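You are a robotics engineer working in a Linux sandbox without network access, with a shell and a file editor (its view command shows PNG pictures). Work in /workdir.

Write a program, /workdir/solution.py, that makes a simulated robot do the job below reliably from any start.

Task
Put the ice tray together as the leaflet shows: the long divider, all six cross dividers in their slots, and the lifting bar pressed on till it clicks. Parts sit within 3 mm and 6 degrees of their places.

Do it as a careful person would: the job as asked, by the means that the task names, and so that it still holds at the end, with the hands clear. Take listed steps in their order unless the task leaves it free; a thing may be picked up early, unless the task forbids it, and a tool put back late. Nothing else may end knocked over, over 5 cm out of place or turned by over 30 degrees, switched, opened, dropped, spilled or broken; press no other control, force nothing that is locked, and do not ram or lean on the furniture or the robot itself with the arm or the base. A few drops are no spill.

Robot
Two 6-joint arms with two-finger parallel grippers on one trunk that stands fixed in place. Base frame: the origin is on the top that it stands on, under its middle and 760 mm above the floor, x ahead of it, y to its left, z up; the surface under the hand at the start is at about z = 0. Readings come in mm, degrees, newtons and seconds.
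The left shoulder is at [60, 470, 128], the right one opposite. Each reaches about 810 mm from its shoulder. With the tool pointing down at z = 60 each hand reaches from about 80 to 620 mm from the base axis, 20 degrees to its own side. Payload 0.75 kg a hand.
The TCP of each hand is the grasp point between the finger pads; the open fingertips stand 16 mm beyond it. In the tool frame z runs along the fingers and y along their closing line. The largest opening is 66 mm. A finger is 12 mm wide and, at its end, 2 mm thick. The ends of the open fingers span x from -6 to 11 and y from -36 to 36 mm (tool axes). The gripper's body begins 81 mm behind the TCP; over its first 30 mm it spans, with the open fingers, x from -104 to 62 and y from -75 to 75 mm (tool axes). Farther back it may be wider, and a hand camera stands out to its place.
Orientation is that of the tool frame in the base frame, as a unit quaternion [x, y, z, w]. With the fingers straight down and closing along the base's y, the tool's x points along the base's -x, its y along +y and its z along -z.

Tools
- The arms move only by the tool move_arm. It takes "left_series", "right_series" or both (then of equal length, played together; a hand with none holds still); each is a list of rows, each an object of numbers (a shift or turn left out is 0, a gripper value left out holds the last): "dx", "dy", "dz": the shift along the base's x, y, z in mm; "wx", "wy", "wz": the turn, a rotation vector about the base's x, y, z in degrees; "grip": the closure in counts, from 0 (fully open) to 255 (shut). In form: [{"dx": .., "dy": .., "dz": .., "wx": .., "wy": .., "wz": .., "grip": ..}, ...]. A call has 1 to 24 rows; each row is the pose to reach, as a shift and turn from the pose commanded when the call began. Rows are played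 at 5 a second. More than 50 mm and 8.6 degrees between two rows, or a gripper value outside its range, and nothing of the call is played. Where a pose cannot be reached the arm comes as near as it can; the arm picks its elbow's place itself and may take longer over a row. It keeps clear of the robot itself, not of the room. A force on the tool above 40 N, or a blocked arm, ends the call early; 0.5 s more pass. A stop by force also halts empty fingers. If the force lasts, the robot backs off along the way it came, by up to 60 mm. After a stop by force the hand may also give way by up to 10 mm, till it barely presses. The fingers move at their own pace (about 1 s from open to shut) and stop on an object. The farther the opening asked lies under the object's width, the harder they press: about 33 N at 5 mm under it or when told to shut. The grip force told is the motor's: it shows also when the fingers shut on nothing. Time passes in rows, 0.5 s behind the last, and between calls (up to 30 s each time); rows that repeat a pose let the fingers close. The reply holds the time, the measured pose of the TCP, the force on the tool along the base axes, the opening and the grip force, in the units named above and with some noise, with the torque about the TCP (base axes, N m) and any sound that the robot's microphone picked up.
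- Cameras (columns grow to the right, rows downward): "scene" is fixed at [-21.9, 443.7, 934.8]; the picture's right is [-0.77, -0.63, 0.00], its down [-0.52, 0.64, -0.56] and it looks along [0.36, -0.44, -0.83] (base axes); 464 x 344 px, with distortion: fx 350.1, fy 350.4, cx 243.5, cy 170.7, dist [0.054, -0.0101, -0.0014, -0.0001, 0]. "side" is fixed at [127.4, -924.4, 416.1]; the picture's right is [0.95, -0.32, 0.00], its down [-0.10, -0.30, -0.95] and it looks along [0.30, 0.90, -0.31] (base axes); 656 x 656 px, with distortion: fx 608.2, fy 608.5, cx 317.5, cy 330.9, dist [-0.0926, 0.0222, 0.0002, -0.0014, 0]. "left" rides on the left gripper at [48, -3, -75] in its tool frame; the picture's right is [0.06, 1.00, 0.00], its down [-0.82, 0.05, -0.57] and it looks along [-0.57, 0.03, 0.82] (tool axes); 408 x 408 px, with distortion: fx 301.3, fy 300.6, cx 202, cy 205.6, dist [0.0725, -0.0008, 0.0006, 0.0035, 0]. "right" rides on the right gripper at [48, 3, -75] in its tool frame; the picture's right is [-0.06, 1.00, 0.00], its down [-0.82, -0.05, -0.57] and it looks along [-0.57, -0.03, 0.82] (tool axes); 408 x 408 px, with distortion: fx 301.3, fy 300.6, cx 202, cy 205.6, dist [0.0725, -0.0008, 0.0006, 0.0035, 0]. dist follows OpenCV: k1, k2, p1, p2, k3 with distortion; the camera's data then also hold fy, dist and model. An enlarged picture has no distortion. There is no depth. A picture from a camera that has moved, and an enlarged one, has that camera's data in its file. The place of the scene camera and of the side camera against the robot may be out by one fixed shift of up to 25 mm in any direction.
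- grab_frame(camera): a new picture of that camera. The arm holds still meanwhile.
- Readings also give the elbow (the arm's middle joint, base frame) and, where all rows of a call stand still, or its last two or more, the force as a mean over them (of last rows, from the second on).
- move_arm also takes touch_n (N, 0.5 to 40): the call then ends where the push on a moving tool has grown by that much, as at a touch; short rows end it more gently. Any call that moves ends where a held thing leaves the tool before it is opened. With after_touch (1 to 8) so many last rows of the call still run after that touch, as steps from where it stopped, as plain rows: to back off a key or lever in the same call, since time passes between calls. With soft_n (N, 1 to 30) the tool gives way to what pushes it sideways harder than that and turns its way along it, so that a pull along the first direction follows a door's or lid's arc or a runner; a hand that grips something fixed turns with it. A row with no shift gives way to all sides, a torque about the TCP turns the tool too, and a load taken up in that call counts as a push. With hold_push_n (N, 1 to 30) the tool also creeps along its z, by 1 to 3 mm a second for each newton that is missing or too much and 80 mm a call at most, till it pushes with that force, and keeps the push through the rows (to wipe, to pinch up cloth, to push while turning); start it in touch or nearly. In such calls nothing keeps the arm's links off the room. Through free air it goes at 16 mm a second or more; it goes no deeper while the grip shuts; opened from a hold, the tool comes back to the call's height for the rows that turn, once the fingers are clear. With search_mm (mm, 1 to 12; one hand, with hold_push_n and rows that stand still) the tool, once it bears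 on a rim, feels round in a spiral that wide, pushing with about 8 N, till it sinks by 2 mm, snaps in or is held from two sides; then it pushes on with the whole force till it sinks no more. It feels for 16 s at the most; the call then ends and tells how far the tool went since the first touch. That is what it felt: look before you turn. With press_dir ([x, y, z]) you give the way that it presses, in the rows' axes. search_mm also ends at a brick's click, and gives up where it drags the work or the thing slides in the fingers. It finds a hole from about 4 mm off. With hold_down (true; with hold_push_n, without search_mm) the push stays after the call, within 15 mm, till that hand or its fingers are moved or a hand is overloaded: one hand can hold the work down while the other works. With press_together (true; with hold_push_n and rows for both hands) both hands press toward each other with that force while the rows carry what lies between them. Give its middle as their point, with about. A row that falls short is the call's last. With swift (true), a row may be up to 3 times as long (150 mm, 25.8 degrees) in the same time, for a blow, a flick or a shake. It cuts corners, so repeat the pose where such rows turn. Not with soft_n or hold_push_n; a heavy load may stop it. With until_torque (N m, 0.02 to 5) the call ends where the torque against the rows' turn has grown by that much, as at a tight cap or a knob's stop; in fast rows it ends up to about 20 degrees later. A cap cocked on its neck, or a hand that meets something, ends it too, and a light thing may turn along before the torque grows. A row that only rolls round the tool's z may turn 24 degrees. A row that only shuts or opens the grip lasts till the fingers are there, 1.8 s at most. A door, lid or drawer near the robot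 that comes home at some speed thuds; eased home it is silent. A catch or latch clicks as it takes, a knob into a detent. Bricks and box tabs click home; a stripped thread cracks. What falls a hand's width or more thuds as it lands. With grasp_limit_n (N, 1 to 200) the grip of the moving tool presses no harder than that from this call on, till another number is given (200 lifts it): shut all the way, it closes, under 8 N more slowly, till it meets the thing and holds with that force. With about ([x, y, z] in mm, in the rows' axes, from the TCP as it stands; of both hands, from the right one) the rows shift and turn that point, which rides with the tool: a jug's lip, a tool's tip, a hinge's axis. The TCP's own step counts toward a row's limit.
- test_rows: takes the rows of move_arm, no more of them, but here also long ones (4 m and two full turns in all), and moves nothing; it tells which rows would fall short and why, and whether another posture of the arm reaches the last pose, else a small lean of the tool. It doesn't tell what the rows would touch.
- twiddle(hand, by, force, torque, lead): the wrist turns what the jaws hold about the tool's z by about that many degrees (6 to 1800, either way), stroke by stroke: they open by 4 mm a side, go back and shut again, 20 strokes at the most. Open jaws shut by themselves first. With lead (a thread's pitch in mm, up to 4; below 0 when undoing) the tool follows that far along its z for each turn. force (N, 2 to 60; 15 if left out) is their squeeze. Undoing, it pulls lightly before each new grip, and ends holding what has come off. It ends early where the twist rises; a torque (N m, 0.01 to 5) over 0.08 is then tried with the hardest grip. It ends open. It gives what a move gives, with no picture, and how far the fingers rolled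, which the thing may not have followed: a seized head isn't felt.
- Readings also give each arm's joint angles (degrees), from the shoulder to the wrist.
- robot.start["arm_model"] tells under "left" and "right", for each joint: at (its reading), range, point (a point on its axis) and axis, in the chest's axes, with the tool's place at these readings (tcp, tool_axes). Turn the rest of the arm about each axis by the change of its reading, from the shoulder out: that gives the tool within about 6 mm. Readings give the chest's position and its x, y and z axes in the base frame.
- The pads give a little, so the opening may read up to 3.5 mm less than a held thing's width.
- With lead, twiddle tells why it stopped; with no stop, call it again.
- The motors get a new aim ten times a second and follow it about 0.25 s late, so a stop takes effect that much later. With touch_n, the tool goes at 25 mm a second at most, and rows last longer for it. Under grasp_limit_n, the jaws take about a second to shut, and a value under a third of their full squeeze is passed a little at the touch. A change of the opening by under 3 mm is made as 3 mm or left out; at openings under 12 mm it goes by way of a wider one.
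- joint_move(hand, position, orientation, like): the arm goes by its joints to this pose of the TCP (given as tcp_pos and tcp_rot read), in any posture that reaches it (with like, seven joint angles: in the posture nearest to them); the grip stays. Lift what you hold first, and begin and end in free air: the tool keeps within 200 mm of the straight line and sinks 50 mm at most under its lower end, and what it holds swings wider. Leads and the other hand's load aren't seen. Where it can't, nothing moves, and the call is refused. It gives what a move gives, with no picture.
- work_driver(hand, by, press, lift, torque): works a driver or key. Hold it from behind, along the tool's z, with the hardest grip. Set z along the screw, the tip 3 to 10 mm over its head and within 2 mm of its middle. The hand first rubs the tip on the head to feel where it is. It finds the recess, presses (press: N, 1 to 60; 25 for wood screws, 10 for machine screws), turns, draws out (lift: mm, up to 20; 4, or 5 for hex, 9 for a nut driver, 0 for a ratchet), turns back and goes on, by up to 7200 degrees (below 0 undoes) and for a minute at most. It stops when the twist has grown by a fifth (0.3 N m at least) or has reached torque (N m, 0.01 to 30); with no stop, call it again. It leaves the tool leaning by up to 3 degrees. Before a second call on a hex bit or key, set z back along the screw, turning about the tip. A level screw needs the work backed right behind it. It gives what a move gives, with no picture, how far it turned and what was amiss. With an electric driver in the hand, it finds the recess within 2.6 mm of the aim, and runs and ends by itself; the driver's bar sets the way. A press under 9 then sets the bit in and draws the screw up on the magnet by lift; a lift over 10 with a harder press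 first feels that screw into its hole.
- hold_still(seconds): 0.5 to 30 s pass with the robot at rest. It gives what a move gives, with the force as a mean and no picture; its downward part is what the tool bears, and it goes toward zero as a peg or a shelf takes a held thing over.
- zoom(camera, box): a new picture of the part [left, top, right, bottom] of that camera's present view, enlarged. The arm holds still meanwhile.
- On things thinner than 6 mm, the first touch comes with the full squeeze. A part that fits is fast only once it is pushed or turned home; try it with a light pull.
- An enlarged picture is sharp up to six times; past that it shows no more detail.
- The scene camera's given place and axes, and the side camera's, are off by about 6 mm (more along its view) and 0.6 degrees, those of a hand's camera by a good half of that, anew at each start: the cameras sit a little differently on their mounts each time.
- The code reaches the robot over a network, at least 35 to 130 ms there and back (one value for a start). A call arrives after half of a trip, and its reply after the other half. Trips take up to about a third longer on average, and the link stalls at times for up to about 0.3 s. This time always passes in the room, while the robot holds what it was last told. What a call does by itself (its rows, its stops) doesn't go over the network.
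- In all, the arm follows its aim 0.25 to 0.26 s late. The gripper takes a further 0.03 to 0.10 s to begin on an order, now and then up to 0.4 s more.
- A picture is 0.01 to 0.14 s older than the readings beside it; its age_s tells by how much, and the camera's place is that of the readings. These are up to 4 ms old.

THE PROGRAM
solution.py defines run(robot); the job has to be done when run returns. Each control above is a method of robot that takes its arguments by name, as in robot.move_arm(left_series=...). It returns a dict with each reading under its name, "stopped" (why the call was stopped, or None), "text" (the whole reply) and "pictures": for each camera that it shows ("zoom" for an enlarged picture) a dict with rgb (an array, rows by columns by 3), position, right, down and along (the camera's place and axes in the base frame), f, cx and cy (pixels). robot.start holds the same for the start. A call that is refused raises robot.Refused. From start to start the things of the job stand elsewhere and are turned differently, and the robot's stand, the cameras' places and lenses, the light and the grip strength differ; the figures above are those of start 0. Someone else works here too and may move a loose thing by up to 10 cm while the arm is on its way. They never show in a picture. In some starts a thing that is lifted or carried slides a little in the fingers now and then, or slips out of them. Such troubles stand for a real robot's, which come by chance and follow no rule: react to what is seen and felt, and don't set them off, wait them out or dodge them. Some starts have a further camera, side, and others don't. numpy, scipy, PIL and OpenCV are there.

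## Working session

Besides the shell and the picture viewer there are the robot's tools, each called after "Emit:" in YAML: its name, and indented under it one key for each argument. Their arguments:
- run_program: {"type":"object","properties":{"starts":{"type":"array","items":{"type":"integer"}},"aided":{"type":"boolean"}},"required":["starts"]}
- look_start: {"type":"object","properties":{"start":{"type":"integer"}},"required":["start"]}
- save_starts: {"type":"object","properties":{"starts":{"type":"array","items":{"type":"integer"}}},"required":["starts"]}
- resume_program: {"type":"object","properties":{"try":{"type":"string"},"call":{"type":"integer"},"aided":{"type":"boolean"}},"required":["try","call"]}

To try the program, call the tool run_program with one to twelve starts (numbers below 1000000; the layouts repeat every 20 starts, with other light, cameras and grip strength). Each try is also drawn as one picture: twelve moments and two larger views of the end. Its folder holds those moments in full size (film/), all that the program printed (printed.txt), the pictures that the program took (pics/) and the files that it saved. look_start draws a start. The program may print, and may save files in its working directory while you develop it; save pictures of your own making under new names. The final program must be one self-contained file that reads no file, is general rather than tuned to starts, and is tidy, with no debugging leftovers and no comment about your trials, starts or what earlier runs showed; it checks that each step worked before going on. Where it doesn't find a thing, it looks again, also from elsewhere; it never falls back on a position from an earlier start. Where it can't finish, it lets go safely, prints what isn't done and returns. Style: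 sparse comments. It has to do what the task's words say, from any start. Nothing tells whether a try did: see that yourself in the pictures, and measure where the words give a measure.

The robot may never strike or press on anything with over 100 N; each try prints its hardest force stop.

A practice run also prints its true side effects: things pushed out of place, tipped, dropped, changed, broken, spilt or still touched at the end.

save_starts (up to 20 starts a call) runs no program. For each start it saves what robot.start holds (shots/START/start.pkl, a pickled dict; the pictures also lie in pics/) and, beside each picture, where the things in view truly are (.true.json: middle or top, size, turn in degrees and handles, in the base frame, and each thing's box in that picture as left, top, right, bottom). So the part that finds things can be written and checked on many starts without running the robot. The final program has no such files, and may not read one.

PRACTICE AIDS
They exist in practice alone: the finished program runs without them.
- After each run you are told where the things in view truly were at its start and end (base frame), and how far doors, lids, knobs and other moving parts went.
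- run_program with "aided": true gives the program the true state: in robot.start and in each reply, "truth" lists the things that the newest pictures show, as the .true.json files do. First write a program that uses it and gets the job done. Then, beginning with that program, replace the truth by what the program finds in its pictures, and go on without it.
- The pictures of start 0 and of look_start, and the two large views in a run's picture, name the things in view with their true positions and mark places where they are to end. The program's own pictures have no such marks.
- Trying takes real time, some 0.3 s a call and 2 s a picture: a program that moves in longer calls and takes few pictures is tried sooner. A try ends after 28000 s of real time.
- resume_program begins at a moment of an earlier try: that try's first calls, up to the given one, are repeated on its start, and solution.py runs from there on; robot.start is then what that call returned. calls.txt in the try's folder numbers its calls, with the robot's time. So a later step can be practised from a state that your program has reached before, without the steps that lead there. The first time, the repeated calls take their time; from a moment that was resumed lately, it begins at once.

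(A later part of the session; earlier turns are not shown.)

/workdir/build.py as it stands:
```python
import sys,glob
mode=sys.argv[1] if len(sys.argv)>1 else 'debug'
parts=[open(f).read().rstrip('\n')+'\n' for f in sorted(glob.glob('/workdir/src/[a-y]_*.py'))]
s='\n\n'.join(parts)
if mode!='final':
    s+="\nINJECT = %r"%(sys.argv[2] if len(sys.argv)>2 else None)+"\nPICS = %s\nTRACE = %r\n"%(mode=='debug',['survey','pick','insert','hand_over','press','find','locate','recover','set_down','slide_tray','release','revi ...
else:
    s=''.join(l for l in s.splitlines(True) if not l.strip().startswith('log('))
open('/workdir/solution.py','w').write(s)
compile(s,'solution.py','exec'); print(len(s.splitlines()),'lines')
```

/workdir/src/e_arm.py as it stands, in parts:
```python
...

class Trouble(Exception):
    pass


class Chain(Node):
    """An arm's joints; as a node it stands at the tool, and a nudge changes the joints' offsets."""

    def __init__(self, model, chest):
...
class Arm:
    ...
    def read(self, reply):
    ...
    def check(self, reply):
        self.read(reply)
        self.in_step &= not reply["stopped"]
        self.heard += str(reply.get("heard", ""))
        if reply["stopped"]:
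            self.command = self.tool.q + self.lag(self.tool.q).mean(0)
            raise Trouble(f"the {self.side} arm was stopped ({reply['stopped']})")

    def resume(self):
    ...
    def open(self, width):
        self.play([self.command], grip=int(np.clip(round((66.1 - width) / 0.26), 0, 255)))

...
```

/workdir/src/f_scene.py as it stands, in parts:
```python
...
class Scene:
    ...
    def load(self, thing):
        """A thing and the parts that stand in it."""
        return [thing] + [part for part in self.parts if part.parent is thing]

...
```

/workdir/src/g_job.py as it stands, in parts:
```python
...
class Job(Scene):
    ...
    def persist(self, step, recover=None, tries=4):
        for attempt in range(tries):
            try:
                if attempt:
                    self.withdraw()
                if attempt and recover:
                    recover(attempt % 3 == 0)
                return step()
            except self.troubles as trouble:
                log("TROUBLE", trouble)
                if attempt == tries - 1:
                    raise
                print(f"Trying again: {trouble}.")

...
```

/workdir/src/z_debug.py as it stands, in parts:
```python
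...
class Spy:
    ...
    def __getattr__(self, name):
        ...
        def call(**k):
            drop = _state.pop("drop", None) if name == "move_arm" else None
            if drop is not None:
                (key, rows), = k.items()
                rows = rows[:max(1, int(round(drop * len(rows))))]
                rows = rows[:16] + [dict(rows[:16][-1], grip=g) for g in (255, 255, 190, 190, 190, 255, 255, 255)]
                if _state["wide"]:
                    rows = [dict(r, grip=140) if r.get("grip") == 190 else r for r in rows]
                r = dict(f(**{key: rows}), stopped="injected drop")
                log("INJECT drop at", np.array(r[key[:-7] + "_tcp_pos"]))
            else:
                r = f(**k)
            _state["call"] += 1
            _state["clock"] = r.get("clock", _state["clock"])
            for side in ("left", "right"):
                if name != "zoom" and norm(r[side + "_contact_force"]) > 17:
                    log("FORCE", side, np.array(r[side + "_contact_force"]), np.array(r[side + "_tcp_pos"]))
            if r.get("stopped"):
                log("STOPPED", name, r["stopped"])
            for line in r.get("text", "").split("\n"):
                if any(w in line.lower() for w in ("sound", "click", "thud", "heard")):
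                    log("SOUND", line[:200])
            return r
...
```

```bash
cd /workdir && python3 - <<'EOF'
import json,glob,collections
for s in range(20):
    d={}
    for f in glob.glob(f'shots/{s}/pics/*.true.json'):
        for t in json.load(open(f))['things']: d[t['name']]=t
    out=[]
    for n,t in d.items():
        if n in('cross divider','long divider','ice tray','lifting bar') or 'crank' in n or 'lever' in n or 'centre' not in t or 'shirt' in n: continue
        out.append(f"{n.split()[-1]}{[round(v) for v in t['centre']]}"+(f"{[round(v) for v in t.get('size',[])]}{t.get('yaw')}" if n.split()[-1] in('box',) else ''))
    print(s,' '.join(out))
EOF
```

```text
0 rack[308, 310, 11] box[475, 606, 86][200, 400, 170]-90.0 board[304, -291, 11] nutcracker[527, 462, 29]
1 rack[308, 260, 11] board[308, -310, 11] leaflet[632, -336, 133]
2 box[475, 556, 86][200, 400, 170]-90.0 rack[308, 260, 11] board[308, -310, 11] nutcracker[527, 412, 29]
3 rack[309, 240, 11] board[303, -314, 11] nutcracker[527, 412, 29] leaflet[646, -271, 133] box[475, 556, 86][200, 400, 170]-90.0
4 rack[308, 260, 11] board[301, -294, 11] leaflet[634, -233, 133] box[475, 556, 86][200, 400, 170]-90.0 nutcracker[527, 412, 29]
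5 rack[308, 260, 11] board[308, -310, 11] nutcracker[527, 412, 29]
6 rack[308, 310, 11] board[308, -260, 11] box[475, 606, 86][200, 400, 170]-90.0 nutcracker[527, 462, 29] leaflet[656, -203, 133]
7 rack[290, 225, 11] board[300, -294, 11] nutcracker[527, 412, 29] box[475, 556, 86][200, 400, 170]-90.0 leaflet[634, -319, 133]
8 rack[306, 250, 11] board[300, -322, 11] leaflet[639, -283, 133] box[475, 556, 86][200, 400, 170]-90.0 nutcracker[527, 412, 29]
9 rack[259, 250, 11] nutcracker[477, 412, 29] box[493, 572, 86][200, 400, 170]-90.0 board[246, -313, 11] leaflet[599, -308, 133]
10 rack[298, 241, 11] board[303, -359, 11] nutcracker[527, 412, 29] box[475, 556, 86][200, 400, 170]-90.0 leaflet[619, -335, 133]
11 rack[296, 256, 11] board[298, -332, 11]
12 rack[298, 261, 11] board[308, -310, 11] nutcracker[527, 412, 29] box[475, 556, 86][200, 400, 170]-90.0 leaflet[623, -285, 133]
13 rack[310, 250, 11] board[308, -310, 11] leaflet[628, -355, 133]
14 rack[302, 244, 11] nutcracker[527, 412, 29] board[308, -310, 11] box[475, 556, 86][200, 400, 170]-90.0
15 rack[312, 245, 11] board[305, -314, 11] nutcracker[527, 412, 29] leaflet[621, -333, 133] box[475, 556, 86][200, 400, 170]-90.0
16 rack[313, 257, 11] board[299, -286, 11]
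17 rack[308, 260, 11] board[299, -311, 11] leaflet[624, -281, 133]
18 rack[308, 260, 11] box[475, 556, 86][200, 400, 170]-90.0 nutcracker[527, 412, 29] board[301, -293, 11]
19 rack[247, 231, 11] nutcracker[477, 412, 29] board[258, -310, 11] leaflet[583, -310, 133] box[493, 573, 86][200, 400, 170]-90.0
```

```bash
cd /workdir && python3 - <<'EOF'
def edit(p,*pairs):
    s=open(p).read()
    for a,b in pairs:
        assert s.count(a)==1,(s.count(a),a)
        s=s.replace(a,b)
    open(p,'w').write(s)
edit('src/e_arm.py',('''class Trouble(Exception):
    pass
''','''class Trouble(Exception):
    pass


class Knock(Trouble):
    pass
'''),('''            raise Trouble(f"the {self.side} arm was stopped ({reply['stopped']})")
''','''            if "left the tool" in reply["stopped"]:
                raise Trouble(f"the part slipped out of the {self.side} hand")
            raise Knock(f"the {self.side} arm was {reply['stopped']}")
'''))
edit('src/g_job.py',('''        for attempt in range(tries):
            try:
''','''        knocks = 0
        for attempt in range(tries):
            try:
'''),('''                if attempt == tries - 1:
''','''                knocks += isinstance(trouble, Knock)
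                if attempt == tries - 1 or knocks == 3:
'''))
edit('src/z_debug.py',('stopped="injected drop"','stopped="injected drop left the tool"'))
EOF
python3 build.py nopics; cp -r src old/src_036
```

```text
1992 lines
```

Emit:
run_program:
  starts: [100,101,102,103,104,105,106,107,108,109]

```text
start 100: the program ran to its end; ended at 761 s after 475 calls; force stops 0; side effects: none; picture: runs/037_start100/film.png
truly, at the start (base frame, mm): ice tray middle [314.0, 22.0, 18.0], turned -86.0 degrees; long divider middle [334.0, -292.0, 31.0], turned -92.0 degrees; cross divider middle [308.0, 405.0, 34.0], turned 0.0 degrees; cross divider middle [308.0, 367.0, 34.0], turned 0.0 degrees; cross divider middle [308.0, 329.0, 34.0], turned 0.0 degrees; cross divider middle [308.0, 291.0, 34.0], turned 0.0 degrees; cross divider middle [308.0, 253.0, 34.0], turned 0.0 degrees; cross divider middle [308.0, 215.0, 34.0], turned 0.0 degrees; lifting bar middle [274.0, -290.0, 34.0], turned -92.0 degrees; coffee mill crank middle [650.0, 36.0, 237.0], turned to 0.0 degrees (shut 0.0, open 360.0); divider rack middle [308.0, 310.0, 11.0], turned -90.0 degrees; drying board middle [304.0, -291.0, 11.0], turned -92.0 degrees; nutcracker lever middle [667.0, 462.0, 200.0], turned to 100.0 degrees (shut 0.0, open 100.0); ice tray leaflet middle [647.0, -317.0, 133.0], turned -90.0 degrees; crisper box middle [475.0, 606.0, 86.0], turned -90.0 degrees; nutcracker middle [527.0, 462.0, 29.0], turned -90.0 degrees
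truly, at the end (base frame, mm): ice tray middle [304.0, 20.0, 18.0], turned -84.0 degrees; long divider middle [304.0, 20.0, 25.0], turned -84.0 degrees; cross divider middle [296.0, 105.0, 28.0], turned 6.0 degrees; cross divider middle [299.0, 71.0, 28.0], turned 6.0 degrees; cross divider middle [303.0, 37.0, 28.0], turned 6.0 degrees; cross divider middle [306.0, 3.0, 28.0], turned 6.0 degrees; cross divider middle [309.0, -31.0, 28.0], turned -174.0 degrees; cross divider middle [313.0, -65.0, 28.0], turned -174.0 degrees; lifting bar middle [304.0, 20.0, 50.0], turned -84.0 degrees; drying board middle [303.0, -291.0, 11.0], turned -92.0 degrees; divider rack middle [308.0, 310.0, 11.0], turned -90.0 degrees; folded white t-shirt middle [271.0, -320.0, -174.0], turned -89.0 degrees
truly, parts that move: coffee mill crank turns from 0 (shut) to 360 (open) degrees: 0 at the start, 0 to 0 on the way, 0 at the end; nutcracker lever turns from 0 (shut) to 100 (open) degrees: 100 at the start, 100 to 100 on the way, 100 at the end
Trying again: the cross divider 5 caught on its way in.
The ice tray is assembled.

start 101: the program ran to its end; ended at 665 s after 446 calls; force stops 0; side effects: none; picture: runs/037_start101/film.png
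truly, at the start (base frame, mm): ice tray middle [270.0, -20.0, 18.0], turned -97.0 degrees; long divider middle [338.0, -310.0, 31.0], turned -90.0 degrees; cross divider middle [308.0, 355.0, 34.0], turned 0.0 degrees; cross divider middle [308.0, 317.0, 34.0], turned 0.0 degrees; cross divider middle [308.0, 279.0, 34.0], turned 0.0 degrees; cross divider middle [308.0, 241.0, 34.0], turned 0.0 degrees; cross divider middle [308.0, 203.0, 34.0], turned 0.0 degrees; cross divider middle [308.0, 165.0, 34.0], turned 0.0 degrees; lifting bar middle [232.0, -356.0, 11.0], turned 90.0 degrees; divider rack middle [308.0, 260.0, 11.0], turned -90.0 degrees; coffee mill crank middle [650.0, -14.0, 237.0], turned to 0.0 degrees (shut 0.0, open 360.0); drying board middle [308.0, -310.0, 11.0], turned -90.0 degrees; nutcracker lever middle [667.0, 412.0, 200.0], turned to 100.0 degrees (shut 0.0, open 100.0); crisper box middle [475.0, 556.0, 86.0], turned -90.0 degrees; nutcracker middle [527.0, 412.0, 29.0], turned -90.0 degrees; ice tray leaflet middle [632.0, -336.0, 133.0], turned -96.0 degrees
truly, at the end (base frame, mm): ice tray middle [268.0, -17.0, 18.0], turned -98.0 degrees; long divider middle [268.0, -17.0, 25.0], turned -98.0 degrees; cross divider middle [279.0, 67.0, 28.0], turned 173.0 degrees; cross divider middle [275.0, 34.0, 28.0], turned 172.0 degrees; cross divider middle [270.0, 0.0, 28.0], turned -8.0 degrees; cross divider middle [266.0, -34.0, 28.0], turned -8.0 degrees; cross divider middle [261.0, -67.0, 28.0], turned -7.0 degrees; cross divider middle [256.0, -101.0, 28.0], turned -8.0 degrees; lifting bar middle [268.0, -17.0, 50.0], turned -98.0 degrees; divider rack middle [308.0, 260.0, 11.0], turned -90.0 degrees; drying board middle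 [308.0, -310.0, 11.0], turned -90.0 degrees
truly, parts that move: coffee mill crank turns from 0 (shut) to 360 (open) degrees: 0 at the start, 0 to 0 on the way, 0 at the end; nutcracker lever turns from 0 (shut) to 100 (open) degrees: 100 at the start, 100 to 100 on the way, 100 at the end
The ice tray is assembled.

start 102: the program ran to its end; ended at 660 s after 442 calls; force stops 0; side effects: none; picture: runs/037_start102/film.png
truly, at the start (base frame, mm): ice tray middle [309.0, -7.0, 18.0], turned -106.0 degrees; long divider middle [338.0, -310.0, 31.0], turned -90.0 degrees; cross divider middle [308.0, 355.0, 34.0], turned 0.0 degrees; cross divider middle [308.0, 317.0, 34.0], turned 0.0 degrees; cross divider middle [308.0, 279.0, 34.0], turned 0.0 degrees; cross divider middle [308.0, 241.0, 34.0], turned 0.0 degrees; cross divider middle [308.0, 203.0, 34.0], turned 0.0 degrees; cross divider middle [308.0, 165.0, 34.0], turned 0.0 degrees; lifting bar middle [226.0, -276.0, 12.0], turned -110.0 degrees; divider rack middle [308.0, 260.0, 11.0], turned -90.0 degrees; nutcracker middle [527.0, 412.0, 29.0], turned -90.0 degrees; nutcracker lever middle [667.0, 412.0, 200.0], turned to 100.0 degrees (shut 0.0, open 100.0); crisper box middle [475.0, 556.0, 86.0], turned -90.0 degrees; drying board middle [308.0, -310.0, 11.0], turned -90.0 degrees; coffee mill crank middle [650.0, -14.0, 237.0], turned to 0.0 degrees (shut 0.0, open 360.0)
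truly, at the end (base frame, mm): ice tray middle [301.0, -9.0, 18.0], turned -105.0 degrees; long divider middle [300.0, -9.0, 25.0], turned -105.0 degrees; cross divider middle [323.0, 73.0, 28.0], turned 165.0 degrees; cross divider middle [314.0, 40.0, 28.0], turned 165.0 degrees; cross divider middle [305.0, 7.0, 28.0], turned -15.0 degrees; cross divider middle [296.0, -25.0, 28.0], turned -15.0 degrees; cross divider middle [287.0, -58.0, 28.0], turned -15.0 degrees; cross divider middle [278.0, -91.0, 28.0], turned -15.0 degrees; lifting bar middle [301.0, -9.0, 50.0], turned -105.0 degrees; divider rack middle [308.0, 261.0, 11.0], turned -90.0 degrees; drying board middle [308.0, -310.0, 11.0], turned -90.0 degrees
truly, parts that move: nutcracker lever turns from 0 (shut) to 100 (open) degrees: 100 at the start, 100 to 100 on the way, 100 at the end; coffee mill crank turns from 0 (shut) to 360 (open) degrees: 0 at the start, 0 to 0 on the way, 0 at the end
The ice tray is assembled.

start 103: the program ran to its end; ended at 690 s after 458 calls; force stops 0; side effects: none; picture: runs/037_start103/film.png
truly, at the start (base frame, mm): ice tray middle [341.0, -41.0, 18.0], turned 3.0 degrees; long divider middle [333.0, -313.0, 31.0], turned -88.0 degrees; cross divider middle [306.0, 335.0, 34.0], turned 2.0 degrees; cross divider middle [307.0, 297.0, 34.0], turned 2.0 degrees; cross divider middle [309.0, 259.0, 34.0], turned 2.0 degrees; cross divider middle [310.0, 222.0, 34.0], turned 2.0 degrees; cross divider middle [311.0, 184.0, 34.0], turned 2.0 degrees; cross divider middle [312.0, 146.0, 34.0], turned 2.0 degrees; lifting bar middle [231.0, -361.0, 12.0], turned 92.0 degrees; divider rack middle [309.0, 240.0, 11.0],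 turned -88.0 degrees; drying board middle [303.0, -314.0, 11.0], turned -88.0 degrees; coffee mill crank middle [650.0, -14.0, 237.0], turned to 0.0 degrees (shut 0.0, open 360.0); ice tray leaflet middle [646.0, -271.0, 133.0], turned -85.0 degrees; nutcracker lever middle [667.0, 412.0, 200.0], turned to 100.0 degrees (shut 0.0, open 100.0); nutcracker middle [527.0, 412.0, 29.0], turned -90.0 degrees
truly, at the end (base frame, mm): ice tray middle [335.0, -37.0, 18.0], turned 3.0 degrees; long divider middle [335.0, -36.0, 25.0], turned 3.0 degrees; cross divider middle [250.0, -41.0, 28.0], turned 93.0 degrees; cross divider middle [284.0, -39.0, 28.0], turned 93.0 degrees; cross divider middle [318.0, -37.0, 28.0], turned -87.0 degrees; cross divider middle [352.0, -35.0, 28.0], turned -86.0 degrees; cross divider middle [386.0, -33.0, 28.0], turned -87.0 degrees; cross divider middle [420.0, -31.0, 28.0], turned -86.0 degrees; lifting bar middle [335.0, -36.0, 50.0], turned -177.0 degrees; drying board middle [303.0, -314.0, 11.0], turned -88.0 degrees; divider rack middle [309.0, 240.0, 11.0], turned -88.0 degrees
truly, parts that move: coffee mill crank turns from 0 (shut) to 360 (open) degrees: 0 at the start, 0 to 0 on the way, 0 at the end; nutcracker lever turns from 0 (shut) to 100 (open) degrees: 100 at the start, 100 to 100 on the way, 100 at the end
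Trying again: the tray is not where it was.
The ice tray is assembled.

start 104: the program ran to its end; ended at 662 s after 455 calls; force stops 0; side effects: none; picture: runs/037_start104/film.png
truly, at the start (base frame, mm): ice tray middle [331.0, -7.0, 18.0], turned -59.0 degrees; long divider middle [331.0, -294.0, 31.0], turned -89.0 degrees; cross divider middle [308.0, 355.0, 34.0], turned 0.0 degrees; cross divider middle [308.0, 317.0, 34.0], turned 0.0 degrees; cross divider middle [308.0, 279.0, 34.0], turned 0.0 degrees; cross divider middle [308.0, 241.0, 34.0], turned 0.0 degrees; cross divider middle [308.0, 203.0, 34.0], turned 0.0 degrees; cross divider middle [308.0, 165.0, 34.0], turned 0.0 degrees; lifting bar middle [271.0, -295.0, 34.0], turned -89.0 degrees; divider rack middle [308.0, 260.0, 11.0], turned -90.0 degrees; coffee mill crank middle [650.0, -14.0, 237.0], turned to 0.0 degrees (shut 0.0, open 360.0); drying board middle [301.0, -294.0, 11.0], turned -89.0 degrees; ice tray leaflet middle [634.0, -233.0, 133.0], turned -97.0 degrees; nutcracker middle [527.0, 412.0, 29.0], turned -90.0 degrees; nutcracker lever middle [667.0, 412.0, 200.0], turned to 100.0 degrees (shut 0.0, open 100.0); crisper box middle [475.0, 556.0, 86.0], turned -90.0 degrees
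truly, at the end (base frame, mm): ice tray middle [331.0, -9.0, 18.0], turned -58.0 degrees; long divider middle [331.0, -9.0, 25.0], turned -58.0 degrees; cross divider middle [285.0, 63.0, 28.0], turned 32.0 degrees; cross divider middle [303.0, 34.0, 28.0], turned 32.0 degrees; cross divider middle [322.0, 5.0, 28.0], turned -148.0 degrees; cross divider middle [340.0, -23.0, 28.0], turned -148.0 degrees; cross divider middle [358.0, -52.0, 28.0], turned -148.0 degrees; cross divider middle [377.0, -81.0, 28.0], turned -148.0 degrees; lifting bar middle [331.0, -9.0, 50.0], turned -58.0 degrees; drying board middle [299.0, -294.0, 11.0], turned -89.0 degrees; divider rack middle [308.0, 264.0, 11.0], turned -90.0 degrees; nutcracker lever middle [667.0, 412.0, 200.0], turned to 100.0 degrees (shut 0.0, open 100.0); nutcracker middle [527.0, 412.0, 29.0], turned -90.0 degrees; coffee mill crank middle [650.0, -14.0, 237.0], turned to 0.0 degrees (shut 0.0, open 360.0); ice tray leaflet middle [634.0, -233.0, 133.0], turned -97.0 degrees; crisper box middle [475.0, 556.0, 86.0], turned -90.0 degrees
truly, parts that move: coffee mill crank turns from 0 (shut) to 360 (open) degrees: 0 at the start, 0 to 0 on the way, 0 at the end; nutcracker lever turns from 0 (shut) to 100 (open) degrees: 100 at the start, 100 to 100 on the way, 100 at the end
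The ice tray is assembled.

start 105: the program ran to its end; ended at 1000 s after 602 calls; force stops 0; side effects: none; picture: runs/037_start105/film.png
truly, at the start (base frame, mm): ice tray middle [339.0, -9.0, 18.0], turned -135.0 degrees; long divider middle [338.0, -310.0, 31.0], turned -90.0 degrees; cross divider middle [308.0, 355.0, 34.0], turned 0.0 degrees; cross divider middle [308.0, 317.0, 34.0], turned 0.0 degrees; cross divider middle [308.0, 279.0, 34.0], turned 0.0 degrees; cross divider middle [308.0, 241.0, 34.0], turned 0.0 degrees; cross divider middle [308.0, 203.0, 34.0], turned 0.0 degrees; cross divider middle [308.0, 165.0, 34.0], turned 0.0 degrees; lifting bar middle [278.0, -310.0, 34.0], turned -90.0 degrees; divider rack middle [308.0, 260.0, 11.0], turned -90.0 degrees; coffee mill crank middle [650.0, -14.0, 237.0], turned to 0.0 degrees (shut 0.0, open 360.0); drying board middle [308.0, -310.0, 11.0], turned -90.0 degrees; nutcracker lever middle [667.0, 412.0, 200.0], turned to 100.0 degrees (shut 0.0, open 100.0); nutcracker middle [527.0, 412.0, 29.0], turned -90.0 degrees; crisper box middle [475.0, 556.0, 86.0], turned -90.0 degrees; ice tray leaflet middle [631.0, -353.0, 133.0], turned -87.0 degrees
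truly, at the end (base frame, mm): ice tray middle [343.0, -14.0, 18.0], turned -134.0 degrees; long divider middle [343.0, -14.0, 25.0], turned -134.0 degrees; cross divider middle [402.0, 47.0, 28.0], turned 137.0 degrees; cross divider middle [379.0, 23.0, 28.0], turned 136.0 degrees; cross divider middle [355.0, -2.0, 28.0], turned -44.0 degrees; cross divider middle [332.0, -27.0, 28.0], turned -43.0 degrees; cross divider middle [308.0, -51.0, 28.0], turned -44.0 degrees; cross divider middle [285.0, -76.0, 28.0], turned -44.0 degrees; lifting bar middle [342.0, -13.0, 50.0], turned 46.0 degrees; divider rack middle [308.0, 259.0, 11.0], turned -90.0 degrees; drying board middle [308.0, -310.0, 11.0], turned -90.0 degrees; ice tray leaflet middle [631.0, -353.0, 133.0], turned -87.0 degrees; nutcracker middle [527.0, 412.0, 29.0], turned -90.0 degrees; nutcracker lever middle [667.0, 412.0, 200.0], turned to 100.0 degrees (shut 0.0, open 100.0); crisper box middle [475.0, 556.0, 86.0], turned -90.0 degrees; coffee mill crank middle [650.0, -14.0, 237.0], turned to 0.0 degrees (shut 0.0, open 360.0)
truly, parts that move: coffee mill crank turns from 0 (shut) to 360 (open) degrees: 0 at the start, 0 to 0 on the way, 0 at the end; nutcracker lever turns from 0 (shut) to 100 (open) degrees: 100 at the start, 100 to 100 on the way, 100 at the end
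Trying again: the lifting bar did not go home.
Trying again: the lifting bar did not go home.
The ice tray is assembled.

start 106: the program ran to its end; ended at 896 s after 537 calls; force stops 0; side effects: none; picture: runs/037_start106/film.png
truly, at the start (base frame, mm): ice tray middle [342.0, 77.0, 18.0], turned 161.0 degrees; long divider middle [338.0, -260.0, 31.0], turned -90.0 degrees; cross divider middle [308.0, 405.0, 34.0], turned 0.0 degrees; cross divider middle [308.0, 367.0, 34.0], turned 0.0 degrees; cross divider middle [308.0, 329.0, 34.0], turned 0.0 degrees; cross divider middle [308.0, 291.0, 34.0], turned 0.0 degrees; cross divider middle [308.0, 253.0, 34.0], turned 0.0 degrees; cross divider middle [308.0, 215.0, 34.0], turned 0.0 degrees; lifting bar middle [278.0, -260.0, 34.0], turned -90.0 degrees; drying board middle [308.0, -260.0, 11.0], turned -90.0 degrees; crisper box middle [475.0, 606.0, 86.0], turned -90.0 degrees; divider rack middle [308.0, 310.0, 11.0], turned -90.0 degrees; nutcracker lever middle [667.0, 462.0, 200.0], turned to 100.0 degrees (shut 0.0, open 100.0); coffee mill crank middle [650.0, 36.0, 237.0], turned to 0.0 degrees (shut 0.0, open 360.0); nutcracker middle [527.0, 462.0, 29.0], turned -90.0 degrees; ice tray leaflet middle [656.0, -203.0, 133.0], turned -87.0 degrees
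truly, at the end (base frame, mm): ice tray middle [347.0, 78.0, 18.0], turned 161.0 degrees; long divider middle [348.0, 78.0, 25.0], turned -19.0 degrees; cross divider middle [267.0, 106.0, 28.0], turned 71.0 degrees; cross divider middle [299.0, 95.0, 28.0], turned 71.0 degrees; cross divider middle [332.0, 84.0, 28.0], turned 71.0 degrees; cross divider middle [364.0, 73.0, 28.0], turned 71.0 degrees; cross divider middle [396.0, 61.0, 28.0], turned -109.0 degrees; cross divider middle [428.0, 50.0, 28.0], turned -109.0 degrees; lifting bar middle [348.0, 78.0, 50.0], turned -19.0 degrees; divider rack middle [308.0, 309.0, 11.0], turned -90.0 degrees; drying board middle [307.0, -260.0, 11.0], turned -90.0 degrees; ice tray leaflet middle [656.0, -203.0, 133.0], turned -87.0 degrees; coffee mill crank middle [650.0, 36.0, 237.0], turned to 0.0 degrees (shut 0.0, open 360.0); crisper box middle [475.0, 606.0, 86.0], turned -90.0 degrees; nutcracker middle [527.0, 462.0, 29.0], turned -90.0 degrees; nutcracker lever middle [667.0, 462.0, 200.0], turned to 100.0 degrees (shut 0.0, open 100.0)
truly, parts that move: nutcracker lever turns from 0 (shut) to 100 (open) degrees: 100 at the start, 100 to 100 on the way, 100 at the end; coffee mill crank turns from 0 (shut) to 360 (open) degrees: 0 at the start, 0 to 0 on the way, 0 at the end
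Trying again: the lifting bar is not where it was.
The ice tray is assembled.

start 107: the program ran to its end; ended at 878 s after 541 calls; force stops 0; side effects: none; picture: runs/037_start107/film.png
truly, at the start (base frame, mm): ice tray middle [341.0, -30.0, 18.0], turned -37.0 degrees; long divider middle [330.0, -294.0, 31.0], turned -90.0 degrees; cross divider middle [283.0, 320.0, 34.0], turned 4.0 degrees; cross divider middle [286.0, 282.0, 34.0], turned 4.0 degrees; cross divider middle [289.0, 244.0, 34.0], turned 4.0 degrees; cross divider middle [292.0, 206.0, 34.0], turned 4.0 degrees; cross divider middle [295.0, 169.0, 34.0], turned 4.0 degrees; cross divider middle [298.0, 131.0, 34.0], turned 4.0 degrees; lifting bar middle [270.0, -294.0, 34.0], turned -90.0 degrees; divider rack middle [290.0, 225.0, 11.0], turned -86.0 degrees; coffee mill crank middle [650.0, -14.0, 237.0], turned to 0.0 degrees (shut 0.0, open 360.0); drying board middle [300.0, -294.0, 11.0], turned -90.0 degrees; ice tray leaflet middle [634.0, -319.0, 133.0], turned -82.0 degrees; nutcracker lever middle [667.0, 412.0, 200.0], turned to 100.0 degrees (shut 0.0, open 100.0); nutcracker middle [527.0, 412.0, 29.0], turned -90.0 degrees
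truly, at the end (base frame, mm): ice tray middle [347.0, -40.0, 18.0], turned -36.0 degrees; long divider middle [347.0, -40.0, 25.0], turned -36.0 degrees; cross divider middle [278.0, 10.0, 28.0], turned 54.0 degrees; cross divider middle [305.0, -10.0, 28.0], turned 54.0 degrees; cross divider middle [333.0, -30.0, 28.0], turned -126.0 degrees; cross divider middle [360.0, -50.0, 28.0], turned -126.0 degrees; cross divider middle [388.0, -70.0, 28.0], turned -126.0 degrees; cross divider middle [416.0, -90.0, 28.0], turned -126.0 degrees; lifting bar middle [347.0, -40.0, 50.0], turned 144.0 degrees; drying board middle [301.0, -294.0, 11.0], turned -90.0 degrees; divider rack middle [290.0, 228.0, 11.0], turned -85.0 degrees; ice tray leaflet middle [634.0, -319.0, 133.0], turned -82.0 degrees; coffee mill crank middle [650.0, -14.0, 237.0], turned to 0.0 degrees (shut 0.0, open 360.0); folded white t-shirt middle [271.0, -370.0, -174.0], turned -89.0 degrees; nutcracker middle [527.0, 412.0, 29.0], turned -90.0 degrees; nutcracker lever middle [667.0, 412.0, 200.0], turned to 100.0 degrees (shut 0.0, open 100.0)
truly, parts that move: coffee mill crank turns from 0 (shut) to 360 (open) degrees: 0 at the start, 0 to 0 on the way, 0 at the end; nutcracker lever turns from 0 (shut) to 100 (open) degrees: 100 at the start, 100 to 100 on the way, 100 at the end
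Trying again: the lifting bar caught on its way in.
Trying again: the lifting bar did not go home.
The ice tray is assembled.

start 108: the program ran to its end; ended at 799 s after 483 calls; force stops 0; side effects: none; picture: runs/037_start108/film.png
truly, at the start (base frame, mm): ice tray middle [338.0, -49.0, 18.0], turned 149.0 degrees; long divider middle [330.0, -324.0, 31.0], turned -93.0 degrees; cross divider middle [302.0, 345.0, 34.0], turned 2.0 degrees; cross divider middle [303.0, 307.0, 34.0], turned 2.0 degrees; cross divider middle [305.0, 269.0, 34.0], turned 2.0 degrees; cross divider middle [307.0, 231.0, 34.0], turned 2.0 degrees; cross divider middle [308.0, 193.0, 34.0], turned 2.0 degrees; cross divider middle [310.0, 155.0, 34.0], turned 2.0 degrees; lifting bar middle [270.0, -320.0, 34.0], turned -93.0 degrees; divider rack middle [306.0, 250.0, 11.0], turned -88.0 degrees; coffee mill crank middle [650.0, -14.0, 237.0], turned to 0.0 degrees (shut 0.0, open 360.0); drying board middle [300.0, -322.0, 11.0], turned -93.0 degrees; ice tray leaflet middle [639.0, -283.0, 133.0], turned -96.0 degrees; nutcracker lever middle [667.0, 412.0, 200.0], turned to 100.0 degrees (shut 0.0, open 100.0); crisper box middle [475.0, 556.0, 86.0], turned -90.0 degrees; nutcracker middle [527.0, 412.0, 29.0], turned -90.0 degrees
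truly, at the end (base frame, mm): ice tray middle [342.0, -45.0, 18.0], turned 150.0 degrees; long divider middle [342.0, -45.0, 25.0], turned -30.0 degrees; cross divider middle [416.0, -88.0, 28.0], turned 60.0 degrees; cross divider middle [386.0, -71.0, 28.0], turned 60.0 degrees; cross divider middle [357.0, -54.0, 28.0], turned -120.0 degrees; cross divider middle [328.0, -36.0, 28.0], turned -120.0 degrees; cross divider middle [298.0, -19.0, 28.0], turned -120.0 degrees; cross divider middle [269.0, -2.0, 28.0], turned -120.0 degrees; lifting bar middle [342.0, -45.0, 50.0], turned 150.0 degrees; divider rack middle [306.0, 251.0, 11.0], turned -87.0 degrees; drying board middle [301.0, -322.0, 11.0], turned -93.0 degrees; ice tray leaflet middle [639.0, -283.0, 133.0], turned -96.0 degrees; coffee mill crank middle [650.0, -14.0, 237.0], turned to 0.0 degrees (shut 0.0, open 360.0); nutcracker middle [527.0, 412.0, 29.0], turned -90.0 degrees
truly, parts that move: coffee mill crank turns from 0 (shut) to 360 (open) degrees: 0 at the start, 0 to 0 on the way, 0 at the end; nutcracker lever turns from 0 (shut) to 100 (open) degrees: 100 at the start, 100 to 100 on the way, 100 at the end
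The ice tray is assembled.

start 109: the program ran to its end; ended at 692 s after 469 calls; force stops 0; side effects: none; picture: runs/037_start109/film.png
truly, at the start (base frame, mm): ice tray middle [258.0, -20.0, 18.0], turned -90.0 degrees; long divider middle [276.0, -311.0, 31.0], turned -86.0 degrees; cross divider middle [258.0, 345.0, 34.0], turned 1.0 degrees; cross divider middle [259.0, 307.0, 34.0], turned 1.0 degrees; cross divider middle [259.0, 269.0, 34.0], turned 1.0 degrees; cross divider middle [260.0, 231.0, 34.0], turned 1.0 degrees; cross divider middle [260.0, 193.0, 34.0], turned 1.0 degrees; cross divider middle [261.0, 155.0, 34.0], turned 1.0 degrees; lifting bar middle [316.0, -328.0, 13.0], turned 94.0 degrees; coffee mill crank middle [600.0, -14.0, 237.0], turned to 0.0 degrees (shut 0.0, open 360.0); nutcracker lever middle [617.0, 412.0, 200.0], turned to 100.0 degrees (shut 0.0, open 100.0); divider rack middle [259.0, 250.0, 11.0], turned -89.0 degrees; nutcracker middle [477.0, 412.0, 29.0], turned -90.0 degrees; drying board middle [246.0, -313.0, 11.0], turned -86.0 degrees; crisper box middle [493.0, 572.0, 86.0], turned -90.0 degrees; ice tray leaflet middle [599.0, -308.0, 133.0], turned -86.0 degrees
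truly, at the end (base frame, mm): ice tray middle [253.0, -21.0, 18.0], turned -91.0 degrees; long divider middle [253.0, -21.0, 25.0], turned -91.0 degrees; cross divider middle [254.0, 64.0, 28.0], turned 179.0 degrees; cross divider middle [254.0, 30.0, 28.0], turned 179.0 degrees; cross divider middle [253.0, -4.0, 28.0], turned 179.0 degrees; cross divider middle [253.0, -38.0, 28.0], turned 179.0 degrees; cross divider middle [252.0, -72.0, 28.0], turned -1.0 degrees; cross divider middle [252.0, -106.0, 28.0], turned -1.0 degrees; lifting bar middle [253.0, -21.0, 50.0], turned -91.0 degrees; divider rack middle [260.0, 249.0, 11.0], turned -89.0 degrees; drying board middle [246.0, -313.0, 11.0], turned -86.0 degrees
truly, parts that move: coffee mill crank turns from 0 (shut) to 360 (open) degrees: 0 at the start, 0 to 0 on the way, 0 at the end; nutcracker lever turns from 0 (shut) to 100 (open) degrees: 100 at the start, 100 to 100 on the way, 100 at the end
The ice tray is assembled.
```

```bash
cd /workdir && for s in 105 107; do echo == $s; grep -v '^\[.*\] m[0-9]' runs/037_start$s/log.txt | awk '/> review/{f=1} f' | cut -c1-210 | grep -v "> withdraw\|> recover\|> find\|\] grasp\|> review\|seated" | head -60; done
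```

```text
== 105
[380 572.1] > locate lifting bar
[388 599.2] inspect [0.74, 0.74, 0.6, 0.5, 0.44, 0.46, 0.73, 0.74, 0.46] (array([ 283.5, -310.3,   13.3]), array([-0., -0., 10.]))
[388 599.2] > pick lifting bar
[400 622.4] at grasp [-0.4  0.2  1.4  0.9  1.5  0. ]
[402 624.7] gap 10.8 12.0 33.6
[405 627.6] in hand [ 2.2  0.1  2.  -0.4 -0.8  0.1]
[405 627.6] > insert lifting bar
[410 634.0] error [-2.2  1.5 47.2 -0.5  0.2 -0.2] [-1.  -0.1  4.9 -1.4 -0.3  0.2]
[418 642.9] error [-1.7 -0.8 25.1 -0.3 -0.  -0. ] [-2.3 -0.4  4.6 -2.  -0.3  0.4]
[425 651.3] error [-1.  -2.4 26.5 -1.6  0.1 -0.1] [-2.6 -1.2  4.5 -3.3 -0.2  0.4]
[432 661.3] error [-0.2 -0.5 25.5 -0.5 -0.1 -0.1] [-2.7 -1.4  4.8 -3.7 -0.3  0.4]
[435 670.0] error [ 1.6  0.  13.7  0.2 -0.4  0.4] [-2.7 -1.5  4.7 -3.8 -0.3  0.5]
[438 678.2] error [ 1.4 -0.5  3.6  0.3  0.2  0.3] [-2.5 -1.6  5.  -4.   0.2  0.4]
[441 683.4] error [ 1.5 -2.5 -0.3 -0.  -0.3  0.6] [-2.4 -1.9  5.  -4.5 -0.   0.5]
[444 691.1] error [ 1.6 -2.6 -0.4  0.1 -0.5  0.9] [-2.3 -2.1  4.8 -4.8  0.   0.7]
[444 691.1] TROUBLE the lifting bar did not go home
[449 710.6] > insert lifting bar
[454 715.2] error [-0.1 -0.1 42.4  0.2 -0.5 -0.1] [-2.4 -1.9  5.4 -4.4 -0.3  0.6]
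[462 723.9] error [-1.1 -1.4 25.2 -0.2  0.3 -0. ] [-2.6 -2.1  4.7 -4.5 -0.2  0.7]
[465 728.7] error [ 1.   0.4 27.2  0.2  0.1 -0.2] [-2.1 -1.9  4.6 -4.3 -0.3  0.5]
[468 736.8] error [ 0.5 -0.6 13.2  0.5 -0.1  0.3] [-2.2 -1.9  4.2 -4.2 -0.2  0.5]
[471 745.2] error [ 1.3 -1.1  2.1  0.1 -0.2  0.3] [-1.5 -1.9  3.9 -4.3 -0.2  0.4]
[474 752.9] error [-0.7 -3.  -1.1 -0.2 -0.9  0.7] [-3.1 -2.1  3.8 -4.5 -0.8  0.8]
[477 760.4] error [ 0.9 -2.7 -1.  -0.1 -0.7  1. ] [-2.  -2.2  3.9 -4.7 -1.2  0.7]
[477 760.4] TROUBLE the lifting bar did not go home
[481 776.2] > set_down lifting bar
[485 789.5] > slide_tray 
[499 809.5] gap 2.5 3 33.5
[500 810.7] behind [-1.4 -0.1  0. ] [ 2.5  4.4 -1.6]
[508 823.0] > locate lifting bar
[516 838.8] inspect [0.74, 0.34, 0.54, 0.51, 0.46, 0.56, 0.67, 0.42, 0.56] (array([ 194. , -247.4,   -2.1]), array([-0.1,  0.1, 10. ]))
[516 838.8] > pick lifting bar
[528 858.9] at grasp [ 0.8  1.7 -0.6  2.  -1.3  0.4]
[530 861.0] gap 10.8 12.0 33.0
[533 863.9] in hand [ 0.3 -1.1 -0.8 -1.5  3.1 -0.2]
[533 863.9] > insert lifting bar
[541 876.3] error [-7.6 -7.2 45.1 -0.8 -2.  -0.7] [-4.6 -1.   0.4 -1.   0.4 -0.3]
[548 885.6] error [ 1.3 -0.7 25.8  0.2 -0.2 -0.2] [-3.3 -1.   0.3 -0.6  0.1 -0.3]
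[551 890.6] error [ 0.4  0.7 27.1 -0.1 -0.1  0. ] [-3.2 -1.   1.  -0.5  0.1 -0.4]
[554 899.8] error [ 0.5 -2.  12.2 -0.2  0.   0.1] [-2.3 -0.7  0.7 -0.1  0.  -0.3]
[557 911.2] error [ 2.2 -1.   2.2 -0.6  0.7  0.1] [-1.5 -0.5  1.   0.2  0.6 -0.2]
[560 919.4] error [ 1.6 -0.7  1.5  0.   0.8  0.2] [-2.2 -0.2  0.8  0.6  1.3 -0.1]
[560 919.4] > press right
[561 925.9] FORCE right [-1.6 -3.4 19. ] [246.3 -18.9  67.7]
[561 925.9] press 10 [-1.6 -3.4 19. ] 0.6 
[562 927.0] FORCE right [-2.1 -5.5 20.8] [246.5 -18.5  67.5]
[562 927.0] press 15 [-2.1 -5.5 20.8] 0.7 
[563 928.0] FORCE right [-3.8 -5.1 24.6] [246.7 -17.7  66.3]
[563 928.0] SOUND heard: snap
[563 928.0] press 20 [-3.8 -5.1 24.6] 1.8 snap
[564 929.3] > release lifting bar
[576 942.8] > slide_tray 
[592 980.6] gap 2.5 3 33.3
[593 983.1] behind [ 0.9 -1.2  0. ] [-4.   4.3 -1.4]
[602 1000.1] tray [345.8  -6.8  -0.1] 46.6
[602 1000.1] rack [316.6 257.6   0.6] 90.2
[602 1000.1] board [ 309.5 -309.    -0. ] -90.0
[602 1000.1] left offsets [ 1.8 -0.3  0.6 -4.1 -1.4  2.5]
[602 1000.1] right offsets [ 1.7  1.2 -1.  -1.8 -1.2  2.5]
[602 1000.1] cpu 300.185081833
== 107
[345 488.9] > locate lifting bar
[353 513.1] inspect [0.7, 0.67, 0.34, 0.43, 0.37, 0.43, 0.63, 0.65, 0.43] (array([ 278.1, -295.7,   12.5]), array([-0.3,  0. , 10. ]))
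[353 513.1] > pick lifting bar
[367 538.1] at grasp [-0.5 -1.3 -0.8 -3.2  1.9 -0.2]
[369 540.2] gap 11.0 12.0 31.5
[372 543.0] in hand [-0.3  0.8 -1.   1.6 -0.5 -0.4]
[372 543.0] > insert lifting bar
[376 548.5] error [-1.9 -2.3 47.2 -0.6  0.8  0.5] [-0.9  0.8 -1.1  1.7 -0.4 -0.5]
[380 555.2] error [-0.9  1.4 25.6 -0.6  0.2 -0.2] [-2.7  0.7 -0.5  1.  -0.2 -0.5]
[383 561.4] error [-0.1  0.9 25.4 -0.2  0.1 -0. ] [-3.3  0.6  0.2  0.6 -0.1 -0.5]
[386 570.6] error [-1.1  0.4 14.8 -0.   0.   0.2] [-3.4  0.5  0.7  0.5 -0.2 -0.4]
[389 579.2] error [-1.   2.8  8.8 -0.6 -3.8 -1.1] [-2.8  0.4  1.3  0.8 -4.2 -0.3]
[389 579.2] TROUBLE the lifting bar caught on its way in
[393 594.5] > insert lifting bar
[401 601.9] error [ 0.5 -1.7 43.1 -0.4  0.   0.4] [-0.6  0.5  1.4  0.9 -4.5 -0.3]
[407 610.5] error [ 1.  -0.2 26.8  0.  -0.1 -0. ] [-0.8  0.6  0.8  1.2 -4.4 -0.4]
[410 619.8] error [-0.7  0.7 14.3 -0.3  0.   0. ] [-1.9  0.5  1.9  0.7 -4.4 -0.3]
[413 629.8] error [-0.1  4.6  5.6 -0.7 -2.2 -0.3] [-1.5  0.4  1.9  0.5 -6.8 -0.2]
[416 636.7] error [-0.4  4.2  1.2 -0.5 -3.4 -0.1] [  0.1   0.2   1.8   0.3 -10.2   0. ]
[419 643.0] error [-0.6  3.6 -1.5 -0.7 -1.2  0.5] [  0.5   0.2   2.3   0.1 -12.    0. ]
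[419 643.0] TROUBLE the lifting bar did not go home
[423 657.5] > set_down lifting bar
[428 672.8] > slide_tray 
[442 694.0] gap 2.4 3 31.1
[443 695.2] behind [-1.6 -1.1  0. ] [-2.   3.  -3.7]
[451 705.6] > locate lifting bar
[458 721.9] inspect [0.81, 0.0, 0.43, 0.5, 0.46, 0.53, 0.8, 0.82, 0.51] (array([274.5, -74.7,  -1.9]), array([-0. ,  0.4, 10. ]))
[458 721.9] > pick lifting bar
[474 759.5] at grasp [ 1.1  0.2 -0.8  1.5 -2.2  0.2]
[476 761.5] gap 11.0 12.0 31.2
[479 764.3] in hand [-7.5 -0.7  3.6 -1.3 -6.6  0.1]
[479 764.3] > insert lifting bar
[485 770.0] error [ 1.7  1.5 39.   0.4  6.6  0.1] [-4.9 -0.6  0.2 -1.3 -0.3 -0. ]
[490 777.6] error [ 0.5 -0.7 25.2  0.1  0.1  0.3] [-4.3 -0.5 -0.1 -0.8 -0.4 -0.1]
[493 787.0] error [-0.5 -0.4 11.2 -0.   0.2  0.1] [-4.2 -0.5 -0.4 -0.8 -0.3 -0.1]
[496 796.5] error [ 0.1 -1.6 -0.2 -0.   0.   0.2] [-3.1 -0.4 -1.1 -0.7 -0.2 -0.2]
[499 801.8] error [ 0.3 -1.4 -0.6 -0.   0.1  0.1] [-2.4 -0.3 -0.9 -0.4 -0.2 -0.2]
[499 801.8] > press right
[500 807.2] press 10 [-0.1 -2.5 11.2] 0.5 
[501 808.2] FORCE right [-1.  -2.4 18.5] [242.4  21.2  68.3]
[501 808.2] press 15 [-1.  -2.4 18.5] 0.9 
[502 809.2] FORCE right [-0.8 -2.6 21.2] [242.4  21.   68.1]
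[502 809.2] press 20 [-0.8 -2.6 21.2] 1.1 
[503 810.1] FORCE right [-1.6 -4.1 24.6] [242.5  21.3  67.9]
[503 810.1] press 25 [-1.6 -4.1 24.6] 1.2 
[504 811.1] FORCE right [-1.7 -3.9 27.8] [243.2  22.8  66.8]
[504 811.1] SOUND heard: snap
[504 811.1] press 30 [-1.7 -3.9 27.8] 2.3 snap
[505 812.3] > release lifting bar
[517 828.4] > slide_tray 
[531 856.4] gap 2.4 3 30.9
[532 859.2] behind [ 3.1 -0.6  0. ] [-3.7 -5.4 -0.3]
[541 877.8] tray [350.8 -38.1  -0. ] -35.9
[541 877.8] rack [298.6 227.8   0.2] -85.5
[541 877.8] board [ 306.5 -292.9   -0. ] -89.7
[541 877.8] left offsets [ 2.6  0.2 -0.1 -4.7 -2.7  0.5]
[541 877.8] right offsets [ 1.   0.3  0.1 -1.9 -2.   1.2]
[541 877.8] cpu 279.732426339
```

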